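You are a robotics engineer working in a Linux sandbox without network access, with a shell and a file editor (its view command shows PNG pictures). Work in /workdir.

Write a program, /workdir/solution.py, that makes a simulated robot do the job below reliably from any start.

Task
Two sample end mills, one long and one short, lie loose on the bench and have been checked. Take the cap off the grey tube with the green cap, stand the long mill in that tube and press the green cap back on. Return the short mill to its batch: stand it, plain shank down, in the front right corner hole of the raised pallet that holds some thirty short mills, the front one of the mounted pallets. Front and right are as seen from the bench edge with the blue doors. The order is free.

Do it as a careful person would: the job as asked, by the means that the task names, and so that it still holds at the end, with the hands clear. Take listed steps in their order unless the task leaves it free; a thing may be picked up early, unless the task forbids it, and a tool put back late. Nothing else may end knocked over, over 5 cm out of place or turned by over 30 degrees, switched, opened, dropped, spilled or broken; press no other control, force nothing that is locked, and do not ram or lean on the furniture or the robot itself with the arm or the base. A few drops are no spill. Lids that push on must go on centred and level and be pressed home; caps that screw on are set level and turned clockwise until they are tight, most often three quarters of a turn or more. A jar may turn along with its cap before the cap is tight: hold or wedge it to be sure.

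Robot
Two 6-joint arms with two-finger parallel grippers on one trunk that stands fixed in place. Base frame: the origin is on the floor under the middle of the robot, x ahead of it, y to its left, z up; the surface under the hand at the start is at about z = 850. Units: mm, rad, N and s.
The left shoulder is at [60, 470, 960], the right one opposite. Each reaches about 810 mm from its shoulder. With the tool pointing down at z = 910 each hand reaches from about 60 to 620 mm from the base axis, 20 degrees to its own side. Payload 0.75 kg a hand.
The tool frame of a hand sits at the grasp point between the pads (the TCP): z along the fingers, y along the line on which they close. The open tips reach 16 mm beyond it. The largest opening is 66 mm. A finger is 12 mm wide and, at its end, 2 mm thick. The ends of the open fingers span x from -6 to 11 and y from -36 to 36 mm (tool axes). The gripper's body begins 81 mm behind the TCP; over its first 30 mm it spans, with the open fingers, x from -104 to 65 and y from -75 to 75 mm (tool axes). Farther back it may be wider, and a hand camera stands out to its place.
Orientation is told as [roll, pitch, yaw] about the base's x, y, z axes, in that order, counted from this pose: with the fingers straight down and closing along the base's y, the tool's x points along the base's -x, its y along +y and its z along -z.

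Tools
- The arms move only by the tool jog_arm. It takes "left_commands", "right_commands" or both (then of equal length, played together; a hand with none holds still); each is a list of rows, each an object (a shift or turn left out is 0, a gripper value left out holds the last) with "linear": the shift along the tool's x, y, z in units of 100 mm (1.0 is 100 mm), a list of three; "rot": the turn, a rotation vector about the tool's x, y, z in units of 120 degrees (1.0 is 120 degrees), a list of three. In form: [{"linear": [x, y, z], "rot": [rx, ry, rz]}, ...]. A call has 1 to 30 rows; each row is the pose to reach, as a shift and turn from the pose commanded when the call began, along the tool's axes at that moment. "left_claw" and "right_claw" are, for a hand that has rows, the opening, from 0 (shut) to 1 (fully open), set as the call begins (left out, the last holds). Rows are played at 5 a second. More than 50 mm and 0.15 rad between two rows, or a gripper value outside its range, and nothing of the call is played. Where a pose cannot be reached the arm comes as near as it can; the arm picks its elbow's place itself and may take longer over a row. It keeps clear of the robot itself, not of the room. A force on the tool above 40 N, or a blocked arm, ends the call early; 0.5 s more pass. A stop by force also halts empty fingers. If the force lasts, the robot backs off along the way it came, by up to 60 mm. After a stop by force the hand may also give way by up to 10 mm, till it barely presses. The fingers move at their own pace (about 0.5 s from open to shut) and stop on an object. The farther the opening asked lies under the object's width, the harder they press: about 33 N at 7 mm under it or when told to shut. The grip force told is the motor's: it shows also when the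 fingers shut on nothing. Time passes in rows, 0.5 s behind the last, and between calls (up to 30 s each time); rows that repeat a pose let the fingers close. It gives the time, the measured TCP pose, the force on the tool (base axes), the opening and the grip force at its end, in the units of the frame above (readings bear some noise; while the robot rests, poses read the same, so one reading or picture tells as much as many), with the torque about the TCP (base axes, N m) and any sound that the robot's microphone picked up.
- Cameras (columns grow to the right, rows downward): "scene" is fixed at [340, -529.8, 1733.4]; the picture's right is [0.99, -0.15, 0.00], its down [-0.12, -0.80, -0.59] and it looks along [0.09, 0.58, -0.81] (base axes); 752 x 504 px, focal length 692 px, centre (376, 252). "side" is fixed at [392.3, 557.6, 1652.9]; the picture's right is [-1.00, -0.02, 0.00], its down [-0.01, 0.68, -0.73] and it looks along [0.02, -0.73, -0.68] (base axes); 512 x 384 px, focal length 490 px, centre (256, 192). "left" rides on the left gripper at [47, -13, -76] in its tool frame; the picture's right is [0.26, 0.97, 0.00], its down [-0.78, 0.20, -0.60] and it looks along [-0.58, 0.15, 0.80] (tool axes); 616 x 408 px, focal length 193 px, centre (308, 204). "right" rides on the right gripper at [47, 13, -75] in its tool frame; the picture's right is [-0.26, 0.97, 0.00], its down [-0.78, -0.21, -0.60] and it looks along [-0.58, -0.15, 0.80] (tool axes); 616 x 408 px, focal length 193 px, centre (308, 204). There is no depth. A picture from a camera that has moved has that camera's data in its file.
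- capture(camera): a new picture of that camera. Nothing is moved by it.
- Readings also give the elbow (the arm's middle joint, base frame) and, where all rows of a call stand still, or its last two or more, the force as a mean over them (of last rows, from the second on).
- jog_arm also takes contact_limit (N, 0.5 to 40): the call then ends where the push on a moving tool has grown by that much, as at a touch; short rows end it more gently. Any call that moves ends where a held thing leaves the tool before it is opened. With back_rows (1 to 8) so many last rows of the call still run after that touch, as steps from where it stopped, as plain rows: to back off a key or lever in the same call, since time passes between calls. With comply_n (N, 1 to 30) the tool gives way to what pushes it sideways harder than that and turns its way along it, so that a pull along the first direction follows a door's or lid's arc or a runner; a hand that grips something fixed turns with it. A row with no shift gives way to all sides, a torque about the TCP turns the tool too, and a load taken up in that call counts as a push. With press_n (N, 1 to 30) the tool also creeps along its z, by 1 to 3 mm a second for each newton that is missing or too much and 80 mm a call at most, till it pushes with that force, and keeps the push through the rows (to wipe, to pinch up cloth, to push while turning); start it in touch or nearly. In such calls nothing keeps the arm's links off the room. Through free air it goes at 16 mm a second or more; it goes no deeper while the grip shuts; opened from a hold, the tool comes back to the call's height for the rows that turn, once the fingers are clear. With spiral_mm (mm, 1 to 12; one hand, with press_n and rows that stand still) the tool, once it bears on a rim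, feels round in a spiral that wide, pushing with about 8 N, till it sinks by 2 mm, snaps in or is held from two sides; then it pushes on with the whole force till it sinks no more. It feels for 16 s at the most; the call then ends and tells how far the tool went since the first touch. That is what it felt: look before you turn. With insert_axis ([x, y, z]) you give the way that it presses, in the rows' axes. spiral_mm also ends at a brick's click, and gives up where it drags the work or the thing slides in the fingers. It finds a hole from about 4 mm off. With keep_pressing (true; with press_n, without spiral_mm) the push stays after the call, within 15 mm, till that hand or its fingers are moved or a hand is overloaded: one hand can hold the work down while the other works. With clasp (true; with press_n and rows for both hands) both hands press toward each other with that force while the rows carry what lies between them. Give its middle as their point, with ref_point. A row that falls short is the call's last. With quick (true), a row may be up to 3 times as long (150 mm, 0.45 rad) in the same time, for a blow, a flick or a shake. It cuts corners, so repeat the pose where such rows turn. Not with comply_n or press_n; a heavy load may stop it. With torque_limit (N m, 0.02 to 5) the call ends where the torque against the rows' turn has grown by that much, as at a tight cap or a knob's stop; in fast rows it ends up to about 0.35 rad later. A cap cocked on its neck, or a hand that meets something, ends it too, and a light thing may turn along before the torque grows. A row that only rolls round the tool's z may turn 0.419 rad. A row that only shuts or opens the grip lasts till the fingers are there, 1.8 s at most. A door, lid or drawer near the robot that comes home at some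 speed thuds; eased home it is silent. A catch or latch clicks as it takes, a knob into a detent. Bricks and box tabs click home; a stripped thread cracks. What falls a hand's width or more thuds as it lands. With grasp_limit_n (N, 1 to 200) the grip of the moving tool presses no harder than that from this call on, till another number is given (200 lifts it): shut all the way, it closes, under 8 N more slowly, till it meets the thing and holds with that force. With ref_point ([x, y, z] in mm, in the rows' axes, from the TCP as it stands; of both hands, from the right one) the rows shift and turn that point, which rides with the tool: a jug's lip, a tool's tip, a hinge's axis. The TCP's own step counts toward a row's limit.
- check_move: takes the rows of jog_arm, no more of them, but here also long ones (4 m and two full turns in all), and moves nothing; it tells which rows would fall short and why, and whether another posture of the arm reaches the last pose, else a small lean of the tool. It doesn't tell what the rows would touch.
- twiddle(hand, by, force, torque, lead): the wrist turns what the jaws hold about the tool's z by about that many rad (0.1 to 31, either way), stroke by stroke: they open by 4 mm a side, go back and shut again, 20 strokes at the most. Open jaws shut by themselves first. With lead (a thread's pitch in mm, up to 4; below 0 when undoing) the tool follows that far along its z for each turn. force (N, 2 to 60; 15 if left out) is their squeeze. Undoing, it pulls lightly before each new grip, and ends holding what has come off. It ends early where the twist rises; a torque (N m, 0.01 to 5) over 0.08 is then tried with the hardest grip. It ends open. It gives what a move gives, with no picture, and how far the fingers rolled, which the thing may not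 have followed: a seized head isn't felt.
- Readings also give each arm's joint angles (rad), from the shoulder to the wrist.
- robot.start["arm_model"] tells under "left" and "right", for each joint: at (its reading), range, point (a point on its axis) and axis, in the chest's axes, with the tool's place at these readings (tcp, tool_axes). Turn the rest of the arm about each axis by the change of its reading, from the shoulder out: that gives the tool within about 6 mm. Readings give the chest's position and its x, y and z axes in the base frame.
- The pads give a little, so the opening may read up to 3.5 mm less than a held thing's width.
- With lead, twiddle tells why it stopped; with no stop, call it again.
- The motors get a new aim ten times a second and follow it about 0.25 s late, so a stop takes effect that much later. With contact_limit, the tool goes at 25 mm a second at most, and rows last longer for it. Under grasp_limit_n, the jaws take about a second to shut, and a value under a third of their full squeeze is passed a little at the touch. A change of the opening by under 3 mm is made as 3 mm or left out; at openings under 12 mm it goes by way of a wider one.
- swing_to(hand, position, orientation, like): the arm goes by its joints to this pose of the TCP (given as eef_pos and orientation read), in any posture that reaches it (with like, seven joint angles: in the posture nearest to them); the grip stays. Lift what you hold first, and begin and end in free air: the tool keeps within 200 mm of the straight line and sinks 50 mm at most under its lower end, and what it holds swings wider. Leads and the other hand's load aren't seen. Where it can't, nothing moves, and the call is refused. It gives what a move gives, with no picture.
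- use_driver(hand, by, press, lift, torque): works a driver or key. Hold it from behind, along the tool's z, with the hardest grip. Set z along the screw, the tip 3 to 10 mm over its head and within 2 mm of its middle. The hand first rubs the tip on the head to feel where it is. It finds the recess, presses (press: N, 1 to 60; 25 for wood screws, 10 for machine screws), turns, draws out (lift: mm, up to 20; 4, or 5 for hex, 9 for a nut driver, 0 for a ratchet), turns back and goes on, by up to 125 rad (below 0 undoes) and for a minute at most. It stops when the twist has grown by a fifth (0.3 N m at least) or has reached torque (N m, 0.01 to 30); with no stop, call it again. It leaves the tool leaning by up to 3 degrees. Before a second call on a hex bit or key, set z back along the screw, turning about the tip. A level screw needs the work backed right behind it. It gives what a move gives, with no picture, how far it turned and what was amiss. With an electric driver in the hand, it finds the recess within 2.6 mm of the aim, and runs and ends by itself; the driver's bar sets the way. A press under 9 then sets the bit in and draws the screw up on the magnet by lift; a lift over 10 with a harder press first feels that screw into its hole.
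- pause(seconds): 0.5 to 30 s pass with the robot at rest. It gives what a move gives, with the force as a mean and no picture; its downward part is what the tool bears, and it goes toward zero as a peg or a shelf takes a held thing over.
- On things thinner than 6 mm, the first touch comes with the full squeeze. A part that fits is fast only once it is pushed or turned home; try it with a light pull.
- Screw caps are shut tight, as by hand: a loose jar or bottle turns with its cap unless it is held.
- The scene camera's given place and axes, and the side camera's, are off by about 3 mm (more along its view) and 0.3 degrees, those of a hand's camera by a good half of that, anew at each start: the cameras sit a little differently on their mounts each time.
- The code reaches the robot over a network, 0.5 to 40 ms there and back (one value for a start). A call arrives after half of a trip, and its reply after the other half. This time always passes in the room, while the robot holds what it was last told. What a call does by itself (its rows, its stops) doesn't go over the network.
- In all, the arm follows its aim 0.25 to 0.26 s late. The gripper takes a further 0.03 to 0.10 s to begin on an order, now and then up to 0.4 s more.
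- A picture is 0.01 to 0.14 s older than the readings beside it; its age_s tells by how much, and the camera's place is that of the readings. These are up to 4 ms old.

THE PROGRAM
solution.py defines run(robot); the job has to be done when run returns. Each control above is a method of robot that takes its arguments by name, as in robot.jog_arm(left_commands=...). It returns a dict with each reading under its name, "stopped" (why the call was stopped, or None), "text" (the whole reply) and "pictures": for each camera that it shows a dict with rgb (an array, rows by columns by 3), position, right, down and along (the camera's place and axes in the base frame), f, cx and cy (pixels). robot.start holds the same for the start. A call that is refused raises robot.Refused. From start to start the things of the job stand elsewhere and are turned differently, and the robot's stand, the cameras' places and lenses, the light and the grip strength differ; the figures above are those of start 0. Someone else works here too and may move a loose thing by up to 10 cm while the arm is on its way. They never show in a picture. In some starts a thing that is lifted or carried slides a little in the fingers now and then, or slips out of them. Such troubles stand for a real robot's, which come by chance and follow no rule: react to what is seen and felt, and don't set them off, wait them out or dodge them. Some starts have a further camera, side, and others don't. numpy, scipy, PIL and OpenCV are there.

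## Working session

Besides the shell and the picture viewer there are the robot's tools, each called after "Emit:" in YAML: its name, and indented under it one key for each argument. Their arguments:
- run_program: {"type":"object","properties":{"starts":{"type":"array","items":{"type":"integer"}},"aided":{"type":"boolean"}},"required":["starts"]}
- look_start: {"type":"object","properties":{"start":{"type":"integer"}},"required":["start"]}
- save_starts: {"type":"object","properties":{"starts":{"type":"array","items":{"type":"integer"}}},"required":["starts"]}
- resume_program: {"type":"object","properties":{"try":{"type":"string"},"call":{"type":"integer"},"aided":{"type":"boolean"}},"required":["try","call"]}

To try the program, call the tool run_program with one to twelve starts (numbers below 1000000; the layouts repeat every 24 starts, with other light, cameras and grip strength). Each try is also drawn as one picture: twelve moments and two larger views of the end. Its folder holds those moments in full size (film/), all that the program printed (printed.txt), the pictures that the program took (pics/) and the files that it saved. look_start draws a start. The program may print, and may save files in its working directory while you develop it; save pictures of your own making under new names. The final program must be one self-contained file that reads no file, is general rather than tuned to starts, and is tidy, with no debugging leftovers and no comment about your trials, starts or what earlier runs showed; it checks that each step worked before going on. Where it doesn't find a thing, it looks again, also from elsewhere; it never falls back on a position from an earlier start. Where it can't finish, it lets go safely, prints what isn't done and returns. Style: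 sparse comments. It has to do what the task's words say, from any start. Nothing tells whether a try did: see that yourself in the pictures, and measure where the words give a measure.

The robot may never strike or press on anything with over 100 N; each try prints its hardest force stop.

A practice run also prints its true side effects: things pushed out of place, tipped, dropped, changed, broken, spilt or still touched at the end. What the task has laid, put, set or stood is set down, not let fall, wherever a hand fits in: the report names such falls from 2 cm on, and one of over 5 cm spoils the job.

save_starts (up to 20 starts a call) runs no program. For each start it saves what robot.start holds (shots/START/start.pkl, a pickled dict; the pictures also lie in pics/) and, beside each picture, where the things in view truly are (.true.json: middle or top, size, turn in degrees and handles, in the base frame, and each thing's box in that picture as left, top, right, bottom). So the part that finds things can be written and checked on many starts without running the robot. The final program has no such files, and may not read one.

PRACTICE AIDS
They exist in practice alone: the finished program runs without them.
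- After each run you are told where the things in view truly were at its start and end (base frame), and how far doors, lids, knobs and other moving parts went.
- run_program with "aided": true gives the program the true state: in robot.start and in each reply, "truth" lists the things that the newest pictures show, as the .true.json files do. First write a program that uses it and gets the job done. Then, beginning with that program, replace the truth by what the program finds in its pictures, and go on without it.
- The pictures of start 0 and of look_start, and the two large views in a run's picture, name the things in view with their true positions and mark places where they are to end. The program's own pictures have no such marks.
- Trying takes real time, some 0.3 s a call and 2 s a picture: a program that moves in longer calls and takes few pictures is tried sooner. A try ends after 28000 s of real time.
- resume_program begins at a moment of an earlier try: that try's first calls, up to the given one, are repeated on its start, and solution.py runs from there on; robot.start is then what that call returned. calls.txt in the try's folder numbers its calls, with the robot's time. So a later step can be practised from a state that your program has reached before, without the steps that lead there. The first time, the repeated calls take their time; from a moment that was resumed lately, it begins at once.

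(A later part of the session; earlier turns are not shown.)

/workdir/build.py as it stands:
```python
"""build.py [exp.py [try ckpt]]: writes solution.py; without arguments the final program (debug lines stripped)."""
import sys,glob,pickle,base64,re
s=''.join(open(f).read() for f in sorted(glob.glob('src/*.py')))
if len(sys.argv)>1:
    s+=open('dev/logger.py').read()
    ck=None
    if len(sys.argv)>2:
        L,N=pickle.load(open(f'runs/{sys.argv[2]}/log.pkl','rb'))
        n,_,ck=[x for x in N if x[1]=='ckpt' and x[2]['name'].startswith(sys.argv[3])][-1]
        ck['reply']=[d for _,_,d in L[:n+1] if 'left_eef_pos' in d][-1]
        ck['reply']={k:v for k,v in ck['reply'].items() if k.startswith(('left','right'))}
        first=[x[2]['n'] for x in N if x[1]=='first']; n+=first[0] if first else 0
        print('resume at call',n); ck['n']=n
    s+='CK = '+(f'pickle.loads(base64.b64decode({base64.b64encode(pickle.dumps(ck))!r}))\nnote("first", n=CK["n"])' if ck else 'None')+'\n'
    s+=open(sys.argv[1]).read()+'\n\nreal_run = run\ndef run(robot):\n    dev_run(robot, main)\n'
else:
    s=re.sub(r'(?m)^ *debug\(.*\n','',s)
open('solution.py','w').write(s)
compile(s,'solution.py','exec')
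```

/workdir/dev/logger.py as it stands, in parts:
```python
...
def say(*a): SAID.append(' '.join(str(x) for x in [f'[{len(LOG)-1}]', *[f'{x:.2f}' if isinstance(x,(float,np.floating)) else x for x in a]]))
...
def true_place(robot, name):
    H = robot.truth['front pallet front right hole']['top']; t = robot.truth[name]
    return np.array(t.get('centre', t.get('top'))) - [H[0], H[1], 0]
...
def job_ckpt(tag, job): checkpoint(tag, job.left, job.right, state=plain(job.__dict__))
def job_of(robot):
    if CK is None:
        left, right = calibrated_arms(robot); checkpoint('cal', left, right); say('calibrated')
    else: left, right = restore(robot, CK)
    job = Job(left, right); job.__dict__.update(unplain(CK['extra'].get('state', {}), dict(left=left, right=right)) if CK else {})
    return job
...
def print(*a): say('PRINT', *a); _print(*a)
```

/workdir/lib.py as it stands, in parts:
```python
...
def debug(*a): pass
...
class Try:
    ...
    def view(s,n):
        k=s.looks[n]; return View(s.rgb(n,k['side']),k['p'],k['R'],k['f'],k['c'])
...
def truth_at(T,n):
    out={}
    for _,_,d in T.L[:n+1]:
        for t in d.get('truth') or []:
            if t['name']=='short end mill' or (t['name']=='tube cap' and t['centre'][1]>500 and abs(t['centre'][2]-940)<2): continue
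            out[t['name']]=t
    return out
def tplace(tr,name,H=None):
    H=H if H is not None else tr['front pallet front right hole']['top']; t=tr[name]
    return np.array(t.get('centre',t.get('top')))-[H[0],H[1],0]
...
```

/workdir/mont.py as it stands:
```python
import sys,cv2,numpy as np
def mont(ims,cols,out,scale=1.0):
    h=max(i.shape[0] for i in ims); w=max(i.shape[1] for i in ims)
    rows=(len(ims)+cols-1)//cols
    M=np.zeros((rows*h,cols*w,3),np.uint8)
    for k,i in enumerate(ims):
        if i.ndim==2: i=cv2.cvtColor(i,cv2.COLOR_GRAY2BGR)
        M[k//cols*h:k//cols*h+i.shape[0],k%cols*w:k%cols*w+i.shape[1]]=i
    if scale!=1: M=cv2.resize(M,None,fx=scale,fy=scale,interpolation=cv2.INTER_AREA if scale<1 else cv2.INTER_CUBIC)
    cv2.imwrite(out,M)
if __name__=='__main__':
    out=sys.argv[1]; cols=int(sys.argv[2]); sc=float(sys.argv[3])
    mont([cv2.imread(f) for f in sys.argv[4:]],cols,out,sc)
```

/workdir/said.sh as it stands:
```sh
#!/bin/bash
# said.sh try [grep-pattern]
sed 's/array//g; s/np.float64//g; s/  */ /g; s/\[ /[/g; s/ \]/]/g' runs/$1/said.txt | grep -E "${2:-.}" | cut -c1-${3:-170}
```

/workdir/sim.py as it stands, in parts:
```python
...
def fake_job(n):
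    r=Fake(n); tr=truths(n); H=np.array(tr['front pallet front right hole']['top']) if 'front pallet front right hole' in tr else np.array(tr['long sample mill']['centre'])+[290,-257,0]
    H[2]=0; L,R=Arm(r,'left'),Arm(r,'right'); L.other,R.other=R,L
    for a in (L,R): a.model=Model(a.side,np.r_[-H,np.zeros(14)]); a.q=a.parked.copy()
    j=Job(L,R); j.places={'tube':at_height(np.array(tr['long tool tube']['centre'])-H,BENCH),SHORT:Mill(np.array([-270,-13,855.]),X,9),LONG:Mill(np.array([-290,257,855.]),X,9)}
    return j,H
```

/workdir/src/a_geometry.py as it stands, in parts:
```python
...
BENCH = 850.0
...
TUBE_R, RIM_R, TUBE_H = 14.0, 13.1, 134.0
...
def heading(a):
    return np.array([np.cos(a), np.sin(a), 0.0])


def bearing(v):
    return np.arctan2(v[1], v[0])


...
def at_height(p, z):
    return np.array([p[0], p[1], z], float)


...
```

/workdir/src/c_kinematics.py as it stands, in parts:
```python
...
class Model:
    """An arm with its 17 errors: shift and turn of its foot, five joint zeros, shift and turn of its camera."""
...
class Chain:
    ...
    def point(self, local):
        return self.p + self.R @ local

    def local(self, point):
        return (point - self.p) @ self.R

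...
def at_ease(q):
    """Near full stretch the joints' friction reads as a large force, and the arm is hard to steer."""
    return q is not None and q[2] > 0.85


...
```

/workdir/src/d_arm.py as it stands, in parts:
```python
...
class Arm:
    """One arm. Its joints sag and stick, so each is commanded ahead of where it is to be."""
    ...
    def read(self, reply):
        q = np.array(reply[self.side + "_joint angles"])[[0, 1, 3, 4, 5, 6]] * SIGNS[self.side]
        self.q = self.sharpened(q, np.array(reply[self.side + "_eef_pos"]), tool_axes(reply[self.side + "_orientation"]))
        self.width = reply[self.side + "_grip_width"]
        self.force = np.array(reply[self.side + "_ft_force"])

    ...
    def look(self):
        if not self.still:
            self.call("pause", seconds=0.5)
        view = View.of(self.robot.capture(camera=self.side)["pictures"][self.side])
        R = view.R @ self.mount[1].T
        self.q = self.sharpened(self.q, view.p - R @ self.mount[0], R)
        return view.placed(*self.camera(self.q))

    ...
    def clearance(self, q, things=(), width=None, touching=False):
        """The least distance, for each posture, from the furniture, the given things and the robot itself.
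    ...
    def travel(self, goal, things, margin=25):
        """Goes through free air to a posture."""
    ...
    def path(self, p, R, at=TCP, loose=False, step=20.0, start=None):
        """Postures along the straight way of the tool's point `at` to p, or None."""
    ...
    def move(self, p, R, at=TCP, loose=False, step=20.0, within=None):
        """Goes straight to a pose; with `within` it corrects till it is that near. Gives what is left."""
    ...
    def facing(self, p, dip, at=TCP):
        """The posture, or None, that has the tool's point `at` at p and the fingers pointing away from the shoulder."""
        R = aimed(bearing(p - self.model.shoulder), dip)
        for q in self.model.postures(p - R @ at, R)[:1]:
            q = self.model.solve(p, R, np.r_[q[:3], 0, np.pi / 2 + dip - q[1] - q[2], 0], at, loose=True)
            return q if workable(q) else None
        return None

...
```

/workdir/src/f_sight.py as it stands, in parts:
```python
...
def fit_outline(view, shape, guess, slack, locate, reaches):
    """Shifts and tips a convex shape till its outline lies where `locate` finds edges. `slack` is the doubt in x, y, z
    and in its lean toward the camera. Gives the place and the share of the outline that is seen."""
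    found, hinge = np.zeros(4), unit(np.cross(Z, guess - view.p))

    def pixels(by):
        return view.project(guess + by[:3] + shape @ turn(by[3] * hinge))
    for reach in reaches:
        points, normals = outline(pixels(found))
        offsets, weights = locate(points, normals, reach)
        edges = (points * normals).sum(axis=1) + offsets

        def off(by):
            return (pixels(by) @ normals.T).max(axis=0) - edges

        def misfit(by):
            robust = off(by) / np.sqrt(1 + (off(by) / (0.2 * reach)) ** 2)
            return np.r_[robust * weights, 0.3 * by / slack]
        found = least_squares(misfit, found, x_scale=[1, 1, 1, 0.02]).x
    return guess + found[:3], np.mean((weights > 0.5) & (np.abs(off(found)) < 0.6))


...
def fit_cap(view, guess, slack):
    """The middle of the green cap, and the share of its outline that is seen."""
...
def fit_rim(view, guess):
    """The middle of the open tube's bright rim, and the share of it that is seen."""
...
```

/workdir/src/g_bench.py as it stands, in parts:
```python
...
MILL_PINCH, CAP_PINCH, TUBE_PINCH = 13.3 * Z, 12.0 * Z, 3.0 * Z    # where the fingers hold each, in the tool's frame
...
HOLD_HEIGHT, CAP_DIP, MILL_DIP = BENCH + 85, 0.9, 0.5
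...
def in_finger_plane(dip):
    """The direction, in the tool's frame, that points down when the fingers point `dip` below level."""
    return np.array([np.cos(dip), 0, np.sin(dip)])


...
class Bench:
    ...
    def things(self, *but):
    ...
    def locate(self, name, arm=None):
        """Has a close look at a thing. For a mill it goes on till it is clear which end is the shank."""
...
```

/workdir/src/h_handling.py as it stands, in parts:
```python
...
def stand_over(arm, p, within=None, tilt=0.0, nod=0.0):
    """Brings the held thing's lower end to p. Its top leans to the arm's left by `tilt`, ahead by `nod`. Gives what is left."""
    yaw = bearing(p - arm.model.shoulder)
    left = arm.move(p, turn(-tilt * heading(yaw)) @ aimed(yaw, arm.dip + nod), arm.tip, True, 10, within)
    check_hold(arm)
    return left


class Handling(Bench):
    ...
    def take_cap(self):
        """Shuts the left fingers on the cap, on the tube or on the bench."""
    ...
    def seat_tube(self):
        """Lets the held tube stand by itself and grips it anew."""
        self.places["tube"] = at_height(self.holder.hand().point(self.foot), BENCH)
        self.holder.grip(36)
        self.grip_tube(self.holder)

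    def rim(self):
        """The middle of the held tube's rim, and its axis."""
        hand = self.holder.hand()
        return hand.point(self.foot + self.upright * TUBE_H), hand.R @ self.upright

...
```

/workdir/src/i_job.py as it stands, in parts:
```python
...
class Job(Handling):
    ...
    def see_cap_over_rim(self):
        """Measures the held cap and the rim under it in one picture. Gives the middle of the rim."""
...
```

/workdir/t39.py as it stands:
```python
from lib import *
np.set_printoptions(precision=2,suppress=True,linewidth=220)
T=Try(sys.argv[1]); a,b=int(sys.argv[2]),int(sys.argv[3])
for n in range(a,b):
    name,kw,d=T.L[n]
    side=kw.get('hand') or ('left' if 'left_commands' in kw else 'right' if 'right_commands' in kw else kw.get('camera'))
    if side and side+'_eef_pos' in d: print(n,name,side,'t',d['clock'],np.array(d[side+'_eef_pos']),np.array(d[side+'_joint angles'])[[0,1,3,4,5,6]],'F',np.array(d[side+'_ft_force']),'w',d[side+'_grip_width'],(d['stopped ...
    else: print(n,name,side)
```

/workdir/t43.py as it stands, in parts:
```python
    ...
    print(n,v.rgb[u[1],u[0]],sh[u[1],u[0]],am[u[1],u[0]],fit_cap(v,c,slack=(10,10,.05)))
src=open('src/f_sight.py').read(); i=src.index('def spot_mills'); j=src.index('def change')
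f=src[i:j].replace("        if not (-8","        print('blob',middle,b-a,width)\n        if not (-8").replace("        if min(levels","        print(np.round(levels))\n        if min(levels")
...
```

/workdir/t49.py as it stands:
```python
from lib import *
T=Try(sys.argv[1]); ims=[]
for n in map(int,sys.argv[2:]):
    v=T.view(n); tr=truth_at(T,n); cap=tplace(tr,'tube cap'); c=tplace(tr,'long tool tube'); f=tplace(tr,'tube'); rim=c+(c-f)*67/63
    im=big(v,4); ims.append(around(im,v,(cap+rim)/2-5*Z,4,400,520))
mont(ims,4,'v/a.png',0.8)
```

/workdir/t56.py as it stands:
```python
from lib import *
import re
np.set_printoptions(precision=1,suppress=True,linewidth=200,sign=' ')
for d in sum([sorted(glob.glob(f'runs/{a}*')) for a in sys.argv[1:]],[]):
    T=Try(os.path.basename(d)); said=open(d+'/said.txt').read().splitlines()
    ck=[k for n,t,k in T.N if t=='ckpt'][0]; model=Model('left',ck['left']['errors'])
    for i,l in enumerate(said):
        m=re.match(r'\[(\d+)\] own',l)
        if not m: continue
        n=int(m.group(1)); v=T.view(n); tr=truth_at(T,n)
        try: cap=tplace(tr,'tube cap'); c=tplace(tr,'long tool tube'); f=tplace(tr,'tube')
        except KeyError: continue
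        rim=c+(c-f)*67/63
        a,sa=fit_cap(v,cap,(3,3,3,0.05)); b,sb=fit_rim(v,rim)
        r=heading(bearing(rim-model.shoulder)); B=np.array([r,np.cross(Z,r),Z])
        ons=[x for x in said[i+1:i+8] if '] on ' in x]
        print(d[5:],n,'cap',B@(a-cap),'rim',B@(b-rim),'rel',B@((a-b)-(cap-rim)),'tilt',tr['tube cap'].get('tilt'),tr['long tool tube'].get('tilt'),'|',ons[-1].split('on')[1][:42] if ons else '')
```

```bash
cd /workdir && cat > t57.py <<'E'
from lib import *
np.set_printoptions(precision=1,suppress=True,linewidth=200,sign=' ')
T=Try(sys.argv[1]); ck=[k for n,t,k in T.N if t=='ckpt' and k['name'].startswith('insert')][0]
def hand(side,rep):
    a=Arm.__new__(Arm); a.side=side; a.nominal=Model(side,np.zeros(17)); a.model=Model(side,ck[side]['errors']); a.read(rep); return a
st=ck['extra']['state']; foot,up=st['foot'],st['upright']
for a,b in eval(sys.argv[2]):
    tr=truth_at(T,a); L,R=hand('left',T.L[a-1][2]),hand('right',T.L[a-1][2])
    cap=tplace(tr,'tube cap'); c=tplace(tr,'long tool tube'); f=tplace(tr,'tube'); rim0=c+(c-f)*67/63
    v=T.view(a); cap,_=fit_cap(v,cap,(3,3,3,.05)); rim0,_=fit_rim(v,rim0)
    tip=L.hand().local(cap-7*Z); rimloc=R.hand().local(rim0)
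    for n in range(a,b):
        name,kw,d=T.L[n]
        if 'left_eef_pos' not in d: continue
        L,R=hand('left',d),hand('right',d); rim=R.hand().point(rimloc)
        r=heading(bearing(rim-L.model.shoulder)); B=np.array([r,np.cross(Z,r),Z])
        print(n,name[:5],'tip',B@(L.hand().point(tip)-rim0),'rim',B@(rim-rim0),'dip %.2f'%np.arcsin(-L.hand().R[2,2]),'F',B@L.force,'FR',B@R.force)
    print()
E
python t57.py 025_start11 "[(322,330),(331,339),(388,396)]"; python t57.py 025_start15 "[(331,339),(340,348)]"; python t57.py 025_start16 "[(316,326)]"; python t49.py 025_start11 322 331 388 405
```

```text
323 jog_a tip [-5.1 -0.3  8.9] rim [-0.1  0.   0. ] dip 0.60 F [ 4.2 -0.7 -1.2] FR [-0.1  0.1  0. ]
324 jog_a tip [-5.4 -0.8  2.2] rim [-0.   0.1  0. ] dip 0.60 F [-1.4  1.3 -2.9] FR [ 0.8  0.4  0.3]
325 jog_a tip [ 5.7  1.2  0.1] rim [ 4.   0.1 -0.1] dip 0.61 F [ 0.4  1.  -2.1] FR [ 1.1  0.  -1.2]
326 jog_a tip [ 6.5  0.9 -0.5] rim [ 4.1  0.  -0.1] dip 0.75 F [ 5.2  1.8  1.5] FR [ 1.9  0.2  0. ]
327 jog_a tip [ 6.5  0.1 -1. ] rim [ 3.4  0.  -0.1] dip 0.86 F [ 4.7 -0.4  0.6] FR [ 0.9 -1.1 -0.9]
328 jog_a tip [ 5.1  0.1 -0.9] rim [ 2.2  0.   0.2] dip 0.89 F [-4.5 -0.3 -0.8] FR [ 2.1 -1.2 -0.7]
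329 jog_a tip [-0.2 -1.6 26.9] rim [ 2.2  0.   0.2] dip 0.90 F [ 1.1 -0.6 -1.1] FR [ 1.3 -0.5 -0.5]

332 jog_a tip [-7.1 -1.1  9.9] rim [-0.4  0.   0. ] dip 0.60 F [ 0.9 -0.5 -4. ] FR [-0.2 -0.4 -0.2]
333 jog_a tip [-7.2 -0.7 10.2] rim [-0.4 -0.   0. ] dip 0.60 F [ 9.5 -0.4  2.3] FR [ 0.4 -1.  -0.1]
334 jog_a tip [-7.6 -0.9  4.2] rim [-0.6  0.1 -0.3] dip 0.60 F [ 2.7  0.   1.4] FR [ 1.  -0.7  0.2]
335 jog_a tip [ 3.4 -0.4  1.8] rim [ 2.2  0.1 -0.1] dip 0.60 F [-8.7 -0.  -3.3] FR [ 1.8 -0.2 -1. ]
336 jog_a tip [ 4.6 -0.1  0.7] rim [ 1.1  0.  -0.1] dip 0.75 F [-1.9  0.3 -0.3] FR [ 0.8 -0.2  0. ]
337 jog_a tip [ 4.  -0.2  0.2] rim [ 0.6  0.1 -0.1] dip 0.86 F [-4.3  0.  -1.9] FR [ 1.1 -0.3 -0.1]
338 jog_a tip [ 3.2 -0.4 -1.1] rim [-0.2  0.3 -0.2] dip 0.89 F [-6.4 -0.1 -1.5] FR [ 0.7 -0.6 -0.2]

389 jog_a tip [-5.4 -1.   8.6] rim [ 0.  0.  0.] dip 0.60 F [ 7.9 -0.  -0.7] FR [-1.6  0.6 -0.6]
390 jog_a tip [-4.7 -1.2  0.8] rim [ 0.  0.  0.] dip 0.60 F [ 7.1  0.2  1.1] FR [-0.   0.7  0.4]
391 jog_a tip [ 6.3  0.7  0.4] rim [ 5.5 -0.2 -0.2] dip 0.61 F [ 1.6  2.1 -0.7] FR [ 2.5  0.  -0.4]
392 jog_a tip [ 6.1  0.5 -1.8] rim [ 5.  -0.2 -0.2] dip 0.75 F [-3.1  0.1 -1. ] FR [ 2.1 -0.8  0.4]
393 jog_a tip [ 6.5  0.3 -1.7] rim [ 5.3 -0.2 -0.2] dip 0.86 F [-6.4  0.7 -3.5] FR [ 2.8 -1.   0. ]
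394 jog_a tip [ 3.4  0.3 -6.5] rim [ 2.7 -0.1 -0. ] dip 0.90 F [-20.4  -0.8  -6.8] FR [ 0.4 -0.9  0.7]
395 jog_a tip [ 1.5  0.5 -7.7] rim [ 0.9 -0.3 -0.2] dip 0.90 F [10.3 -0.8  2.7] FR [ 0.7 -0.4 -0.1]

332 jog_a tip [-5.3 -1.4 11. ] rim [-0. -0.  0.] dip 0.60 F [ 3.2  0.8 -2.2] FR [-0.6  0.  -0.6]
333 jog_a tip [-4.9 -1.4  1.1] rim [-0. -0.  0.] dip 0.60 F [-7.7  0.8 -4. ] FR [-0.5 -0.   0.2]
334 jog_a tip [ 6.6  0.5  1.5] rim [ 6.1  1.1  0.6] dip 0.60 F [-4.2  1.2 -1.1] FR [ 3.5 -1.8  0.6]
335 jog_a tip [ 5.5  0.   1.7] rim [ 4.7  0.8  0.6] dip 0.75 F [ 2.   0.3  1.6] FR [ 3.6 -2.3  0.2]
336 jog_a tip [ 7.1 -1.3  2.1] rim [ 1.5  0.4  0.5] dip 0.86 F [ 5.8  0.7  2.1] FR [ 1.  -2.1 -0.7]
337 jog_a tip [ 6.  -1.1  0.6] rim [ 0.5  0.2  0.4] dip 0.89 F [ 13.5   1.    5.1] FR [ 1.  -1.   0.5]
338 jog_a tip [-0.2 -1.6 31.9] rim [ 0.4  0.2  0.5] dip 0.90 F [-0.8  0.2  1.3] FR [ 0.1 -1.4  0.3]

341 jog_a tip [-6.4  0.2 12.3] rim [-0.2 -0.  -0. ] dip 0.60 F [ 11.1   0.1   2.9] FR [ 0.6 -1.   0.2]
342 jog_a tip [-6.5 -0.2 12.3] rim [-0.3  0.   0. ] dip 0.60 F [ 12.4   0.1   3.4] FR [ 0.1  0.3  0.9]
343 jog_a tip [-8.7 -1.4 11.8] rim [-0.2  0.   0. ] dip 0.60 F [-5.9 -0.5 -4.2] FR [-0.3 -0.6 -0.3]
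344 jog_a tip [-7.4 -1.4 10.6] rim [-0.2  0.  -0. ] dip 0.60 F [-6.9  0.5 -4.7] FR [-1.2 -0.2 -0.2]
345 jog_a tip [-7.  -1.2  2.2] rim [-0.3  0.1 -0. ] dip 0.60 F [ 3.3 -1.6 -0.3] FR [-0.9 -1.3 -0.5]
346 jog_a tip [ 3.5  0.4  2.3] rim [ 3.9  1.   0.3] dip 0.60 F [-6.9  0.6 -2.4] FR [ 2.1 -1.5  0.6]
347 jog_a tip [ 3.4 -0.1  1. ] rim [ 3.1  0.8  0.3] dip 0.75 F [-7.2 -0.4 -3.5] FR [ 2.1 -1.9  0. ]

317 jog_a tip [ 4.7 -0.1 13.9] rim [ 0.  0. -0.] dip 1.19 F [ 5.9  0.1  2.8] FR [-0.2  0.8  1.1]
318 jog_a tip [ 5.3 -0.7 11.2] rim [ 0.  0. -0.] dip 1.20 F [ 9.5  0.9  2.9] FR [-0.4  0.6  0.5]
319 jog_a tip [  4.2   0.   10.4] rim [ 0.  0. -0.] dip 1.20 F [-1.4 -0.6 -4. ] FR [-0.9 -0.5  0.2]
320 jog_a tip [ 4.7  0.   1.1] rim [ 0.  0. -0.] dip 1.20 F [-2.9  0.4 -3.5] FR [-0.5  0.1 -0.3]
321 jog_a tip [-4.1 -0.5  0.5] rim [-3.2 -2.3  0.3] dip 1.19 F [ 19.9   0.6   4.4] FR [-3.1 -0.7  0.3]
322 jog_a tip [-5.2 -0.6 -1.6] rim [-3.4 -2.5  0.4] dip 1.05 F [ 3.6 -0.8 -1.7] FR [-2.3 -0.2  0.3]
323 jog_a tip [-5.7 -0.1 -3. ] rim [-3.5 -2.4  0.5] dip 0.94 F [ 2.7 -0.2 -2.8] FR [-2.2 -0.6 -0.4]
324 jog_a tip [-4.3  0.7 -7.3] rim [-2.4 -1.5  0.5] dip 0.90 F [ 3.3 -0.8 -1.2] FR [-2.   0.1 -0.4]
325 jog_a tip [-1.4  1.7 -8.5] rim [-0.5  0.   0.3] dip 0.90 F [-10.2  -0.4  -4.9] FR [-0.5  0.4  0.9]
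```

View /workdir/v/a.png

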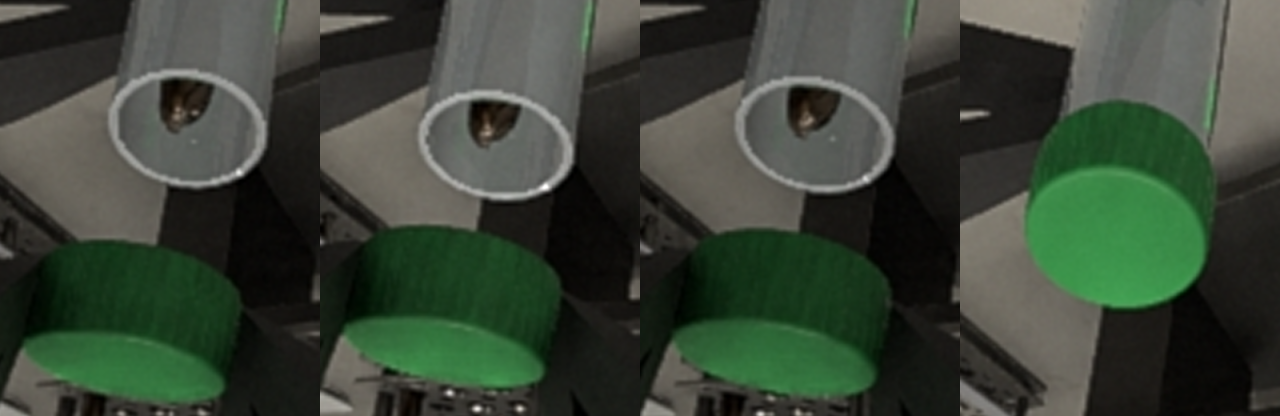

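```bash
cd /workdir
cat > dev/x9.py <<'E'
VAR = {'A': ((5, 1, 0.3), (-7, 0.5, 0.3), (-7, -1, 0.15), (-7, -2, 0.04), (-5, -8, 0)),
       'B': ((5, 1, 0.3), (-8, 0, 0.3), (-8, -3, 0.25), (-8, -4.5, 0.13), (-7, -5.5, 0.03), (-5, -9, 0))}
def hook(job, mouth, steps):
    left = job.left
    sense = 1 if at_ease(left.facing(mouth + 12 * Z, CAP_DIP + 0.33, left.tip)) else -1
    low_side = sense * heading(bearing(mouth - left.model.shoulder))
    stand_over(left, mouth + 5 * low_side + 11 * Z, (0.8, 0.8, 1.5), nod=sense * 0.3)
    for out, height, nod in steps:
        short = stand_over(left, mouth + out * low_side + height * Z, nod=sense * nod)
        debug("on", np.array([low_side, np.cross(Z, low_side), Z]) @ short, left.q[3:5])
    return short[2] > -5 and stand_over(left, mouth - 9 * Z)[2] > -5
def main(robot):
    job = job_of(robot); left = job.left
    job.seat_tube(); job.locate("cap", left); job.take_cap()
    left.move(left.hand().p + 45 * Z, left.hand().R, loose=True)
    left.travel(left.facing(job.rim()[0] + job.offset + 28 * Z, CAP_DIP, left.tip), job.things("cap"))
    job_ckpt('hover', job)
    ahead = heading(bearing(job.rim()[0] - left.model.shoulder)); aside = np.cross(Z, ahead); B = np.array([ahead, aside, Z])
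    for er, es, ez in ((0,0,0),(0,-1.5,0),(0,1.5,0),(-1.5,0,1.5),(2,0,1.5),(0,0,-1.5),(-2,-1,-1),(2,1,-1)):
      for name in 'BA':
        mouth = job.see_cap_over_rim()
        ok = hook(job, mouth + er * ahead + es * aside + ez * Z, VAR[name])
        left.look()
        cap, c, f = (true_place(robot, n) for n in ('tube cap', 'long tool tube', 'tube'))
        say('RESULT', name, (er, es, ez), ok, B @ (cap - c - (c - f) * 67 / 63), robot.truth['tube cap']['tilt'], robot.truth['long tool tube']['tilt'], c, left.heard)
        stand_over(left, left.hand().point(left.tip) + 14 * Z)
        stand_over(left, mouth + 28 * Z)
E
python build.py dev/x9.py 025_start11 insert_long
```

```text
resume at call 296
```

Emit:
resume_program:
  try: "025_start11"
  call: 296
  aided: true

```text
start 11: the program ran to its end; ended at 645 s after 255 calls; force stops 0; side effects: tube is still touched; tube/cap is still touched; picture: runs/026_start11/film.png
truly, at the start (base frame, mm): long tool tube middle [520.0, 1.0, 917.0], turned 145.0 degrees; long sample mill middle [341.0, 150.0, 855.0], turned -90.0 degrees; tube top [520.0, 1.0, 854.0], turned 145.0 degrees; short sample mill middle [361.0, -120.0, 855.0], turned -90.0 degrees; front pallet front right hole top [631.0, -107.0, 977.0], turned -90.0 degrees; tube cap middle [520.0, 1.0, 980.0], turned 145.0 degrees; short end mill middle [631.0, -7.0, 1021.0], turned 136.0 degrees; short end mill middle [631.0, -27.0, 1021.0], turned -108.0 degrees; short end mill middle [631.0, -46.0, 1021.0], turned 157.0 degrees; short end mill middle [651.0, -6.0, 1021.0], turned 82.0 degrees; short end mill middle [651.0, -27.0, 1021.0], turned 79.0 degrees; short end mill middle [651.0, -46.0, 1021.0], turned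 -174.0 degrees; short end mill middle [671.0, -7.0, 1021.0], turned 147.0 degrees; short end mill middle [671.0, -26.0, 1021.0], turned 44.0 degrees; short end mill middle [671.0, -46.0, 1021.0], turned -128.0 degrees; short end mill middle [691.0, -7.0, 1021.0], turned 86.0 degrees
truly, at the end (base frame, mm): long tool tube middle [522.0, -2.0, 917.0], turned 145.0 degrees; long sample mill middle [522.0, -3.0, 918.0], turned 34.0 degrees; tube top [522.0, -2.0, 854.0], turned 145.0 degrees; short sample mill middle [631.0, -107.0, 1021.0], turned 134.0 degrees; front pallet front right hole top [631.0, -106.0, 977.0], turned -90.0 degrees; tube cap middle [520.0, -1.0, 1021.0], turned 134.0 degrees; short end mill middle [631.0, -7.0, 1021.0], turned 136.0 degrees; short end mill middle [631.0, -27.0, 1021.0], turned -108.0 degrees; short end mill middle [631.0, -46.0, 1021.0], turned 157.0 degrees; short end mill middle [651.0, -6.0, 1021.0], turned 82.0 degrees; short end mill middle [651.0, -27.0, 1021.0], turned 79.0 degrees; short end mill middle [651.0, -46.0, 1021.0], turned -174.0 degrees; short end mill middle [671.0, -7.0, 1021.0], turned 147.0 degrees; short end mill middle [671.0, -26.0, 1021.0], turned 44.0 degrees; short end mill middle [671.0, -46.0, 1021.0], turned -128.0 degrees; short end mill middle [691.0, -7.0, 1021.0], turned 86.0 degrees
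truly, parts that move: measure key slides from 0 (shut) to 4 (open) mm: -0 at the start, -0 to -0 on the way, -0 at the end; gauge probe slides from 0 (shut) to 80 (open) mm: 0 at the start, 0 to 0 on the way, 0 at the end; axis carriage slides from 0 (shut) to 490 (open) mm: 0 at the start, 0 to 0 on the way, 0 at the end
```

```bash
cd /workdir && ./said.sh 026_start11 "RESULT" 120
```

```text
[41] RESULT B (0, 0, 0) False [3.5 -0.7 7.] 3 0 [-108. 104. 917.] 
[54] RESULT A (0, 0, 0) False [4.3 -1.4 7.] 4 0 [-108. 104. 917.] 
[67] RESULT B (0, -1.5, 0) False [6.5 -3.5 7.] 6 0 [-109. 105. 917.] 
[79] RESULT A (0, -1.5, 0) False [4.3 -2.8 7.] 7 0 [-109. 105. 917.] 
[94] RESULT B (0, 1.5, 0) True [1.4 0. -1.] 7 0 [-109. 105. 917.] 
[108] RESULT A (0, 1.5, 0) False [-0.7 0.7 7.] 5 0 [-111. 106. 917.] 
[123] RESULT B (-1.5, 0, 1.5) False [2.9 -1.3 8.] 5 0 [-111. 106. 917.] 
[138] RESULT A (-1.5, 0, 1.5) True [0.7 0.7 3.] 12 0 [-111. 106. 917.] 
[153] RESULT B (2, 0, 1.5) False [7.8 0.9 6.] 16 0 [-111. 106. 917.] 
[166] RESULT A (2, 0, 1.5) False [4.3 1.5 5.] 16 0 [-111. 106. 917.] 
[180] RESULT B (0, 0, -1.5) False [6.4 0.8 6.] 16 0 [-111. 106. 917.] 
[194] RESULT A (0, 0, -1.5) False [4.2 0.1 5.] 16 0 [-110. 105. 917.] 
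[208] RESULT B (-2, -1, -1) False [2.9 -1.4 5.] 17 0 [-110. 106. 917.] 
[221] RESULT A (-2, -1, -1) False [2.8 0. 5.] 16 0 [-110. 105. 917.] 
[239] RESULT B (2, 1, -1) False [2.1 0.7 3.] 15 0 [-110. 105. 917.] 
[253] RESULT A (2, 1, -1) False [5. 0.8 5.] 15 0 [-109. 104. 917.] 
```

```bash
cd /workdir && cat > t58.py <<'E'
from lib import *
import re
import lib
np.set_printoptions(precision=1,suppress=True,linewidth=200,sign=' ')
src=open('src/f_sight.py').read().replace("return guess + found[:3], np.mean","return np.r_[guess + found[:3], np.degrees(found[3])], np.mean")
exec(src,vars(lib)); fit_cap=lib.fit_cap
for d in sum([sorted(glob.glob(f'runs/{a}*')) for a in sys.argv[1:]],[]):
    T=Try(os.path.basename(d)); said=open(d+'/said.txt').read().splitlines()
    for i,l in enumerate(said):
        m=re.match(r'\[(\d+)\] own',l)
        if not m: continue
        n=int(m.group(1)); v=T.view(n); tr=truth_at(T,n)
        cap=tplace(tr,'tube cap'); a,sa=fit_cap(v,cap,(3,3,3,0.15))
        rep=T.L[n-1][2]; p,R=T.looks[n]['hand']
        print(d[5:],n,'lean %.1f seen %.2f'%(a[3],sa),'tilt',tr['tube cap'].get('tilt'),'F',rep['left_finger_force'],'w',rep['left_grip_width'],'local',(cap-p)@R)
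E
python t58.py 025 026 023_start3 023_start9 023_start10; python - <<'E'
from lib import *
T=Try('026_start11'); print(truth_at(T,100)['tube cap'])
E
```

```text
025_start11 322 lean -3.8 seen 0.68 tilt 4 F 32.4 w 31.2 local [  0.2   0.1  13.6]
025_start11 331 lean -3.7 seen 0.66 tilt 4 F 32.3 w 31.2 local [  0.2   1.   13.6]
025_start11 341 lean -3.7 seen 0.61 tilt 4 F 32.1 w 31.2 local [  0.3   0.9  14.1]
025_start11 388 lean -1.0 seen 0.69 tilt 2 F 33.3 w 31.2 local [  1.2   0.6  12.6]
025_start12 361 lean 0.1 seen 0.71 tilt 0 F 30.7 w 31.2 local [ 1.9 -0.4 13.2]
025_start14 332 lean -0.2 seen 0.68 tilt 0 F 33.1 w 31.3 local [  1.2   1.7  13.2]
025_start15 331 lean -0.2 seen 0.71 tilt 1 F 33.5 w 31.3 local [  2.9   0.1  12.1]
025_start15 340 lean -0.2 seen 0.70 tilt 1 F 33.0 w 31.3 local [  2.9   0.3  12.5]
025_start16 316 lean 0.3 seen 0.72 tilt 0 F 23.5 w 31.6 local [  0.5   0.6  13. ]
025_start6 330 lean -0.2 seen 0.76 tilt 0 F 25.9 w 31.3 local [ 0.4 -1.3 12.6]
026_start11 28 lean -3.7 seen 0.60 tilt 4 F 32.6 w 31.2 local [  0.2   0.4  13.4]
026_start11 45 lean -4.0 seen 0.71 tilt 4 F 32.9 w 31.2 local [-0.2  0.3 13.2]
026_start11 58 lean -3.0 seen 0.69 tilt 4 F 33.2 w 31.2 local [-0.   0.9 14.1]
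026_start11 71 lean -6.6 seen 0.66 tilt 7 F 33.3 w 31.2 local [-0.5  1.2 14.1]
026_start11 83 lean -6.8 seen 0.66 tilt 7 F 33.2 w 31.2 local [-0.2  0.9 14.4]
026_start11 98 lean -5.5 seen 0.69 tilt 6 F 33.4 w 31.2 local [-0.5  0.7 14.4]
026_start11 112 lean -4.6 seen 0.71 tilt 6 F 33.1 w 31.2 local [-1.   0.5 15.1]
026_start11 127 lean -7.4 seen 0.66 tilt 8 F 32.8 w 30.9 local [-0.6  0.9 14.7]
026_start11 142 lean -16.1 seen 0.68 tilt 17 F 32.9 w 30.7 local [-1.9  0.5 15.5]
026_start11 157 lean -16.3 seen 0.69 tilt 17 F 33.0 w 30.7 local [-2.2  0.6 15.9]
026_start11 170 lean -16.3 seen 0.64 tilt 17 F 33.2 w 30.7 local [-2.3  0.5 16.2]
026_start11 184 lean -16.0 seen 0.62 tilt 17 F 33.3 w 30.7 local [-1.7  0.4 16.2]
026_start11 198 lean -16.5 seen 0.59 tilt 17 F 33.2 w 30.7 local [-2.6  0.7 16.4]
026_start11 212 lean -16.3 seen 0.66 tilt 17 F 33.1 w 30.7 local [-2.5  0.8 16.5]
026_start11 225 lean -15.6 seen 0.61 tilt 17 F 33.6 w 30.7 local [-2.1  1.1 16.7]
026_start11 243 lean -14.2 seen 0.54 tilt 15 F 33.1 w 30.7 local [-2.3  0.7 16.6]
023_start3 299 lean -0.7 seen 0.68 tilt 0 F 26.3 w 31.6 local [  0.2   1.   12.9]
023_start9 334 lean 0.2 seen 0.71 tilt 1 F 32.6 w 31.3 local [  1.7   0.3  12.3]
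023_start10 277 lean -0.9 seen 0.66 tilt 1 F 21.9 w 31.6 local [ 1.6 -0.1 11.8]
{'name': 'tube cap', 'centre': [515.0, 6.0, 1005.0], 'size': [33.0, 32.0, 14.0], 'yaw': 136.0, 'tilt': 12, 'foot_top_z': [995.0, 1016.0]}
```

```bash
cd /workdir && cat t54.py sim.py | head -70; cat src/c_kinematics.py | sed -n 1,142p
```

```text
from sim import *
np.set_printoptions(precision=2,suppress=True,linewidth=200)
for n in range(24):
    j,H=fake_job(n); R,L=j.right,j.left; t=time.time()
    g=plan_mill(R,SHORT,j.places[SHORT],j.things(SHORT)); s='short gap %.0f dip %.1f'%(g.gap,np.arccos(-g.R[2,2])) if g else 'short NONE'
    if g: del j.places[SHORT]
    h=plan_tube(R,j.places['tube'],j.things('tube')); s+=' hold '+('gap %.0f q2 %.2f'%(h.gap,h.q[2]) if h else 'NONE')
    ok=j.suits(j.places['tube'],(LONG,SHORT),6)
    if not ok:
        j.shift_tube=lambda arm,goal: (arm.side,goal[:2])
        try: s+=' shift %s'%(j.make_room((LONG,SHORT)),)
        except Trouble as e: s+=' '+str(e)
    print(n,H[:2],j.places['tube'][:2],s,'%.1fs'%(time.time()-t))
from lib import *
class Fake:
    Refused=RuntimeError
    def __init__(s,n): s.start=pickle.load(open(f'/workdir/shots/{n}/start.pkl','rb'))
def truths(n):
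    out={}
    for f in glob.glob(f'/workdir/shots/{n}/**/*.true.json',recursive=True):
        d=json.load(open(f)); d=d if isinstance(d,list) else d.get('things',d)
        for t in d: out.setdefault(t['name'],t)
    return out
def fake_job(n):
    r=Fake(n); tr=truths(n); H=np.array(tr['front pallet front right hole']['top']) if 'front pallet front right hole' in tr else np.array(tr['long sample mill']['centre'])+[290,-257,0]
    H[2]=0; L,R=Arm(r,'left'),Arm(r,'right'); L.other,R.other=R,L
    for a in (L,R): a.model=Model(a.side,np.r_[-H,np.zeros(14)]); a.q=a.parked.copy()
    j=Job(L,R); j.places={'tube':at_height(np.array(tr['long tool tube']['centre'])-H,BENCH),SHORT:Mill(np.array([-270,-13,855.]),X,9),LONG:Mill(np.array([-290,257,855.]),X,9)}
    return j,H


# ---- The arms' geometry. Joint angles count as for the right arm; the left arm's readings are mirrored.

SHOULDER = {"left": np.array([60.0, 470.0, 960.0]), "right": np.array([60.0, -470.0, 960.0])}
SIGNS = {"left": np.array([-1.0, 1, 1, -1, 1, -1]), "right": np.ones(6)}
UPPER_ARM, FOREARM, HAND = np.array([59.5, 0.0, 300.0]), 300.0, 199.8
LOW = np.array([-3.05, -1.81, 0.04, -3.05, -1.83, -3.05])
HIGH = np.array([3.05, 1.22, 3.10, 3.05, 2.19, 3.05])
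TCP = np.zeros(3)
NOTHING = np.zeros((0, 4))
WIDEST = 66.0


class Model:
    """An arm with its 17 errors: shift and turn of its foot, five joint zeros, shift and turn of its camera."""

    def __init__(self, side, errors):
        self.errors = errors
        self.shoulder, self.foot = SHOULDER[side] + errors[:3], turn(errors[3:6])
        self.zeros = np.r_[0, errors[6:11]]
        self.camera_shift, self.camera_turn = errors[11:14], turn(errors[14:])

    def postures(self, p, R):
        """The elbow-up joint readings that give a pose of the TCP."""
        wrist = (p - R[:, 2] * HAND - self.shoulder) @ self.foot
        upper, kink = np.linalg.norm(UPPER_ARM), np.arctan2(UPPER_ARM[0], UPPER_ARM[2])
        cosine = (wrist @ wrist - upper ** 2 - FOREARM ** 2) / (2 * upper * FOREARM)
        if abs(cosine) > 1:
            return []
        bend = np.arccos(cosine)
        lean = np.arctan2(np.hypot(*wrist[:2]), wrist[2]) - np.arctan2(FOREARM * np.sin(bend), upper + FOREARM * cosine)
        w = (self.foot @ about_z(bearing(wrist)) @ about_y(lean + bend)).T @ R
        return [wrap(np.array([bearing(wrist), lean - kink, bend + kink, np.arctan2(s * w[1, 2], s * w[0, 2]),
                               s * np.arccos(np.clip(w[2, 2], -1, 1)), np.arctan2(s * w[2, 1], -s * w[2, 0])])
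                     - self.zeros) for s in (1, -1)]

    def solve(self, p, R, seed, at=TCP, loose=False):
        """Joint readings near seed that bring the tool's point `at` to p. If loose, the heading counts little."""
        weight = np.array([1, 1, 1, 400, 400, 6 if loose else 400])
        q = seed.copy()
        for _ in range(25):
            chain = Chain(self, q)
            point = chain.point(at)
            miss = np.r_[p - point, turn_of(R @ chain.R.T)] * weight
            rows = np.vstack([chain.jacobian(point) * weight[:, None], 3 * np.eye(6)])
            step = np.linalg.lstsq(rows, np.r_[miss, 3 * (seed - q)], rcond=None)[0]
            q += step / max(1, np.abs(step).max() / 0.3)
            if np.abs(step).max() < 1e-5:
                break
        return q if np.linalg.norm(miss) < 4 else None


class Chain:
    """The places of an arm's links for joint readings of shape (..., 6)."""

    def __init__(self, model, q):
        q = q + model.zeros
        waist = model.foot @ about_z(q[..., 0])
        upper = waist @ about_y(q[..., 1])
        fore = upper @ about_y(q[..., 2])
        rolled = fore @ about_z(q[..., 3])
        self.R = rolled @ about_y(q[..., 4]) @ about_z(q[..., 5])
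        self.shoulder = model.shoulder
        self.elbow = self.shoulder + upper @ UPPER_ARM
        self.wrist = self.elbow + fore[..., 2] * FOREARM
        self.p = self.wrist + self.R[..., 2] * HAND
        self.axes = [waist[..., 2], waist[..., 1], waist[..., 1], fore[..., 2], rolled[..., 1], self.R[..., 2]]

    def point(self, local):
        return self.p + self.R @ local

    def local(self, point):
        return (point - self.p) @ self.R

    def jacobian(self, point):
        pivots = np.array([self.shoulder, self.shoulder, self.elbow, self.wrist, self.wrist, self.wrist])
        return np.hstack([np.cross(self.axes, point - pivots), self.axes]).T

    def spheres(self, carried):
        """The arm as rows of x, y, z, radius: the spheres carried in the tool's frame, forearm, upper arm."""
        centres = [self.p[..., None, :] + carried[:, :3] @ np.swapaxes(self.R, -1, -2)]
        share = np.linspace(0, 1, 7)[:, None]
        for a, b in ((self.wrist, self.elbow), (self.elbow, self.shoulder)):
            centres.append(a[..., None, :] + share * (b - a)[..., None, :])
        centres = np.concatenate(centres, axis=-2)
        radii = np.r_[carried[:, 3], [38] * 7, [50] * 7]
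        return np.concatenate([centres, np.broadcast_to(radii[:, None], centres.shape[:-1] + (1,))], axis=-1)


def workable(q, spare=0.04, least_bend=0.5):
    return q is not None and (q > LOW + spare).all() and (q < HIGH - spare).all() and q[2] > least_bend


def at_ease(q):
    """Near full stretch the joints' friction reads as a large force, and the arm is hard to steer."""
    return q is not None and q[2] > 0.85


# ---- What the arms have to keep clear of.

FURNITURE = np.array([
    (-28, 170, -48, 268, 0, PLATE + 2),       # the raised pallet
    (-8, 150, 45, 230, 0, PLATE + 57),        # its mills
    (50, 150, -8, 230, 0, PLATE + 57),
    (170, 900, -100, 900, 0, BENCH + 300),    # the pallets behind it
    (-62, 900, -400, -98, 0, BENCH + 42),     # the loose pallet
    (-70, 900, -900, -280, 0, BENCH + 200),   # scales
    (-45, 900, 268, 900, 0, BENCH + 140),     # gauge and slide
    (-300, -260, 655, 780, 0, BENCH + 100),   # the other tubes
    (-62, 900, 238, 900, BENCH + 415, 3000),  # the gantry
    (-105, 900, 450, 900, BENCH + 380, 3000),
], float)
# Where the tube may stand as long as it has not been seen.
ANYWHERE = np.array([(x, y, BENCH + 70, 75) for x in range(-330, -100, 70) for y in range(-130, 400, 70)])


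def hand_spheres(width):
    """The gripper as rows of x, y, z, radius in the tool's frame."""
    finger = [(0, 1, 11, 6), (0, 2, 2, 8), (0, 4, -9, 11), (0, 7, -22, 15), (-8, 12, -40, 15), (8, 12, -40, 15),
              (-12, 16, -62, 20), (12, 16, -62, 20)]
    rail = [(x, y, -96, 21) for x in (-8, 18) for y in range(-60, 61, 30)]
    cover = [(x, y, z, 22) for x in (-88, -62) for y in (-11, 11) for z in (-97, -121)]
    rest = [(48, -13, -86, 21), (48, 13, -86, 21), (0, 0, -135, 44), (0, 0, -168, 42)]
    return np.array([(x, s * (width / 2 + y), z, r) for x, y, z, r in finger for s in (1, -1)] + rail + cover + rest)


def rod_spheres(a, b, radius):
    count = int(np.linalg.norm(b - a) / (1.2 * radius)) + 2
    return np.column_stack([np.linspace(a, b, count), np.full(count, radius)])


def gap_between(spheres, others):
    """The least distance of spheres (..., n, 4) from others (..., m, 4)."""
    apart = np.linalg.norm(spheres[..., :, None, :3] - others[..., None, :, :3], axis=-1)
    return (apart - spheres[..., :, None, 3] - others[..., None, :, 3]).min(axis=(-1, -2))


def gap_to_furniture(spheres):
    centres = spheres[..., None, :3]
    outside = np.maximum(FURNITURE[:, ::2] - centres, centres - FURNITURE[:, 1::2])
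    return (np.linalg.norm(np.maximum(outside, 0), axis=-1) - spheres[..., 3:]).min(axis=(-1, -2))
```

```bash
cd /workdir && python t39.py 026_start11 12 30 2>&1 | cut -c1-170; ./said.sh 026_start11 "cap|rim|own" | head -12
```

```text
12 jog_arm left t 349.7 [507.6 110.4 918.5] [0.67 0.42 1.63 0.02 0.38 0.03] F [ 0.9  0.7 -2.4] w 52.0  [] 
13 pause None
14 capture left
15 jog_arm left t 352.7 [508.3 111.7 887.6] [0.67 0.47 1.66 0.04 0.29 0.01] F [-0.8  2.  -1.5] w 52.0  [] 
16 pause None
17 capture left
18 jog_arm left t 355.2 [510.5 110.4 874.2] [0.67 0.51 1.66 0.04 0.26 0.01] F [ 3.1 -2.2 -0.9] w 52.0  [] 
19 jog_arm left t 356.7 [509.3 109.7 874.5] [ 0.67  0.5   1.66  0.07  0.26 -0.02] F [ 2.8 -2.  -1.6] w 52.0  [] 
20 jog_arm left t 358.0 [509.5 110.8 874.2] [ 0.67  0.5   1.67  0.06  0.26 -0.02] F [ 1.3  0.  -2.8] w 52.0  [] 
21 jog_arm left t 359.5 [509.5 111.2 874.2] [ 0.67  0.5   1.67  0.07  0.26 -0.03] F [-4.5  2.2  0.5] w 31.2  [] 
22 jog_arm left t 361.2 [508.8 109.1 917.8] [ 0.67  0.43  1.62  0.07  0.38 -0.04] F [ 7.2 -6.9 -0.4] w 31.2  [] 
23 swing_to left t 362.3 [ 533.4   88.5 1001.8] [ 0.68  0.43  1.34 -0.03  0.63 -0.37] F [-10.5   9.1  -5.8] w 31.2  [ 534.44   86.29 1021.01] 
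24 swing_to left t 363.3 [ 545.7   87.6 1085. ] [ 0.7   0.44  1.06 -0.13  0.88 -0.72] F [-18.4  16.3 -10. ] w 31.2  [ 546.33   85.75 1095.93] 
25 swing_to left t 364.6 [ 514.3    4.8 1042.6] [0.79 0.61 0.9  0.04 0.93 0.01] F [ 5.  -3.9  6.4] w 31.2  [ 513.59    3.63 1048.27] 
26 jog_arm left t 365.3 [ 514.1    5.4 1040.9] [0.79 0.61 0.9  0.04 0.92 0.01] F [-5.4  6.2 -6.2] w 31.2  [] 
27 pause None
28 capture left
29 jog_arm left t 368.3 [ 508.5   15.4 1017.2] [ 0.79  0.44  1.41  0.05  0.29 -0.01] F [ 1.5 -3.1 -0.8] w 31.2  [] 
[8] sees left {'cap': ([-118.6, 209.1, 857.])}
[14] cap [-118.1 209.2 856.2] 0.86
[17] cap [-117.2 208.5 855.5] 0.75
[28] own [0.5 1.4 1.6] 0.60
[28] rim [-110.6 106.3 984.] [0.1 0.4 0.2] 1.00
[45] own [0.3 -0. -0.2] 0.70
[45] rim [-109.6 105.1 984.] [0.1 0.6 0.2] 1.00
[58] own [0.2 -0.3 -0.3] 0.65
[58] rim [-109.3 104.8 984.1] [0.2 0.4 0.3] 1.00
[71] own [0.9 -0.5 -0.2] 0.66
[71] rim [-110. 105.7 984.1] [-0.3 0.5 0.] 1.00
[83] own [-1.5 0.9 0.8] 0.66
```

```bash
cd /workdir && cat > t59.py <<'E'
from sim import *
np.set_printoptions(precision=2,suppress=True,linewidth=200)
out=[]
for n in range(24):
    j,H=fake_job(n); R,L=j.right,j.left
    rim=at_height(j.places['tube'],BENCH+TUBE_H); tip=CAP_PINCH+9.5*in_finger_plane(0.9)
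    best=[max([d for d in np.arange(0.3,1.5,0.02) if (q:=L.facing(rim+12*Z,d,tip)) is not None and q[2]>lim],default=0) for lim in (0.85,0.7)]
    out.append('%d: %.2f/%.2f'%(n,*best))
print(*out)
j,H=fake_job(0); L=j.left
for d in (0.5,0.6,0.65,0.7,0.8,0.9):
    for p in ([-230,260,857],[-120,210,857]):
        q=L.facing(np.array(p)+Z,d,CAP_PINCH); print(d,q,L.clearance(q[None],(),52,True)) if q is not None else print(d,None)
E
python t59.py
```

```text
0: 1.28/1.34 1: 1.28/1.34 2: 1.04/1.10 3: 1.32/1.38 4: 1.10/1.16 5: 1.48/1.48 6: 1.32/1.38 7: 1.22/1.28 8: 1.22/1.28 9: 1.48/1.48 10: 1.18/1.24 11: 0.92/0.98 12: 1.18/1.24 13: 1.10/1.16 14: 1.08/1.14 15: 0.84/0.90 16: 1.48/1.48 17: 1.48/1.48 18: 1.24/1.30 19: 1.30/1.36 20: 1.48/1.48 21: 1.12/1.18 22: 0.96/1.02 23: 0.92/0.98
0.5 [-0.82  0.37  2.24  0.   -0.54 -0.  ] [-8.14]
0.5 [-0.75  0.6   1.77  0.   -0.3  -0.  ] [-8.14]
0.6 [-0.82  0.33  2.2  -0.   -0.36  0.  ] [2.72]
0.6 [-0.75  0.59  1.71  0.   -0.13  0.  ] [2.72]
0.65 [-0.82  0.32  2.17 -0.   -0.27  0.  ] [8.1]
0.65 [-0.75  0.58  1.68  0.   -0.04 -0.  ] [8.1]
0.7 [-0.82  0.31  2.14 -0.   -0.19  0.  ] [13.42]
0.7 [-0.75  0.58  1.65 -0.    0.04  0.  ] [13.42]
0.8 [-0.82  0.31  2.08 -0.   -0.01 -0.  ] [23.86]
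0.8 [-0.75  0.59  1.57 -0.    0.21  0.  ] [23.86]
0.9 [-0.82  0.31  2.   -0.    0.16 -0.  ] [28.76]
0.9 [-0.75  0.61  1.47 -0.    0.39  0.  ] [28.76]
```

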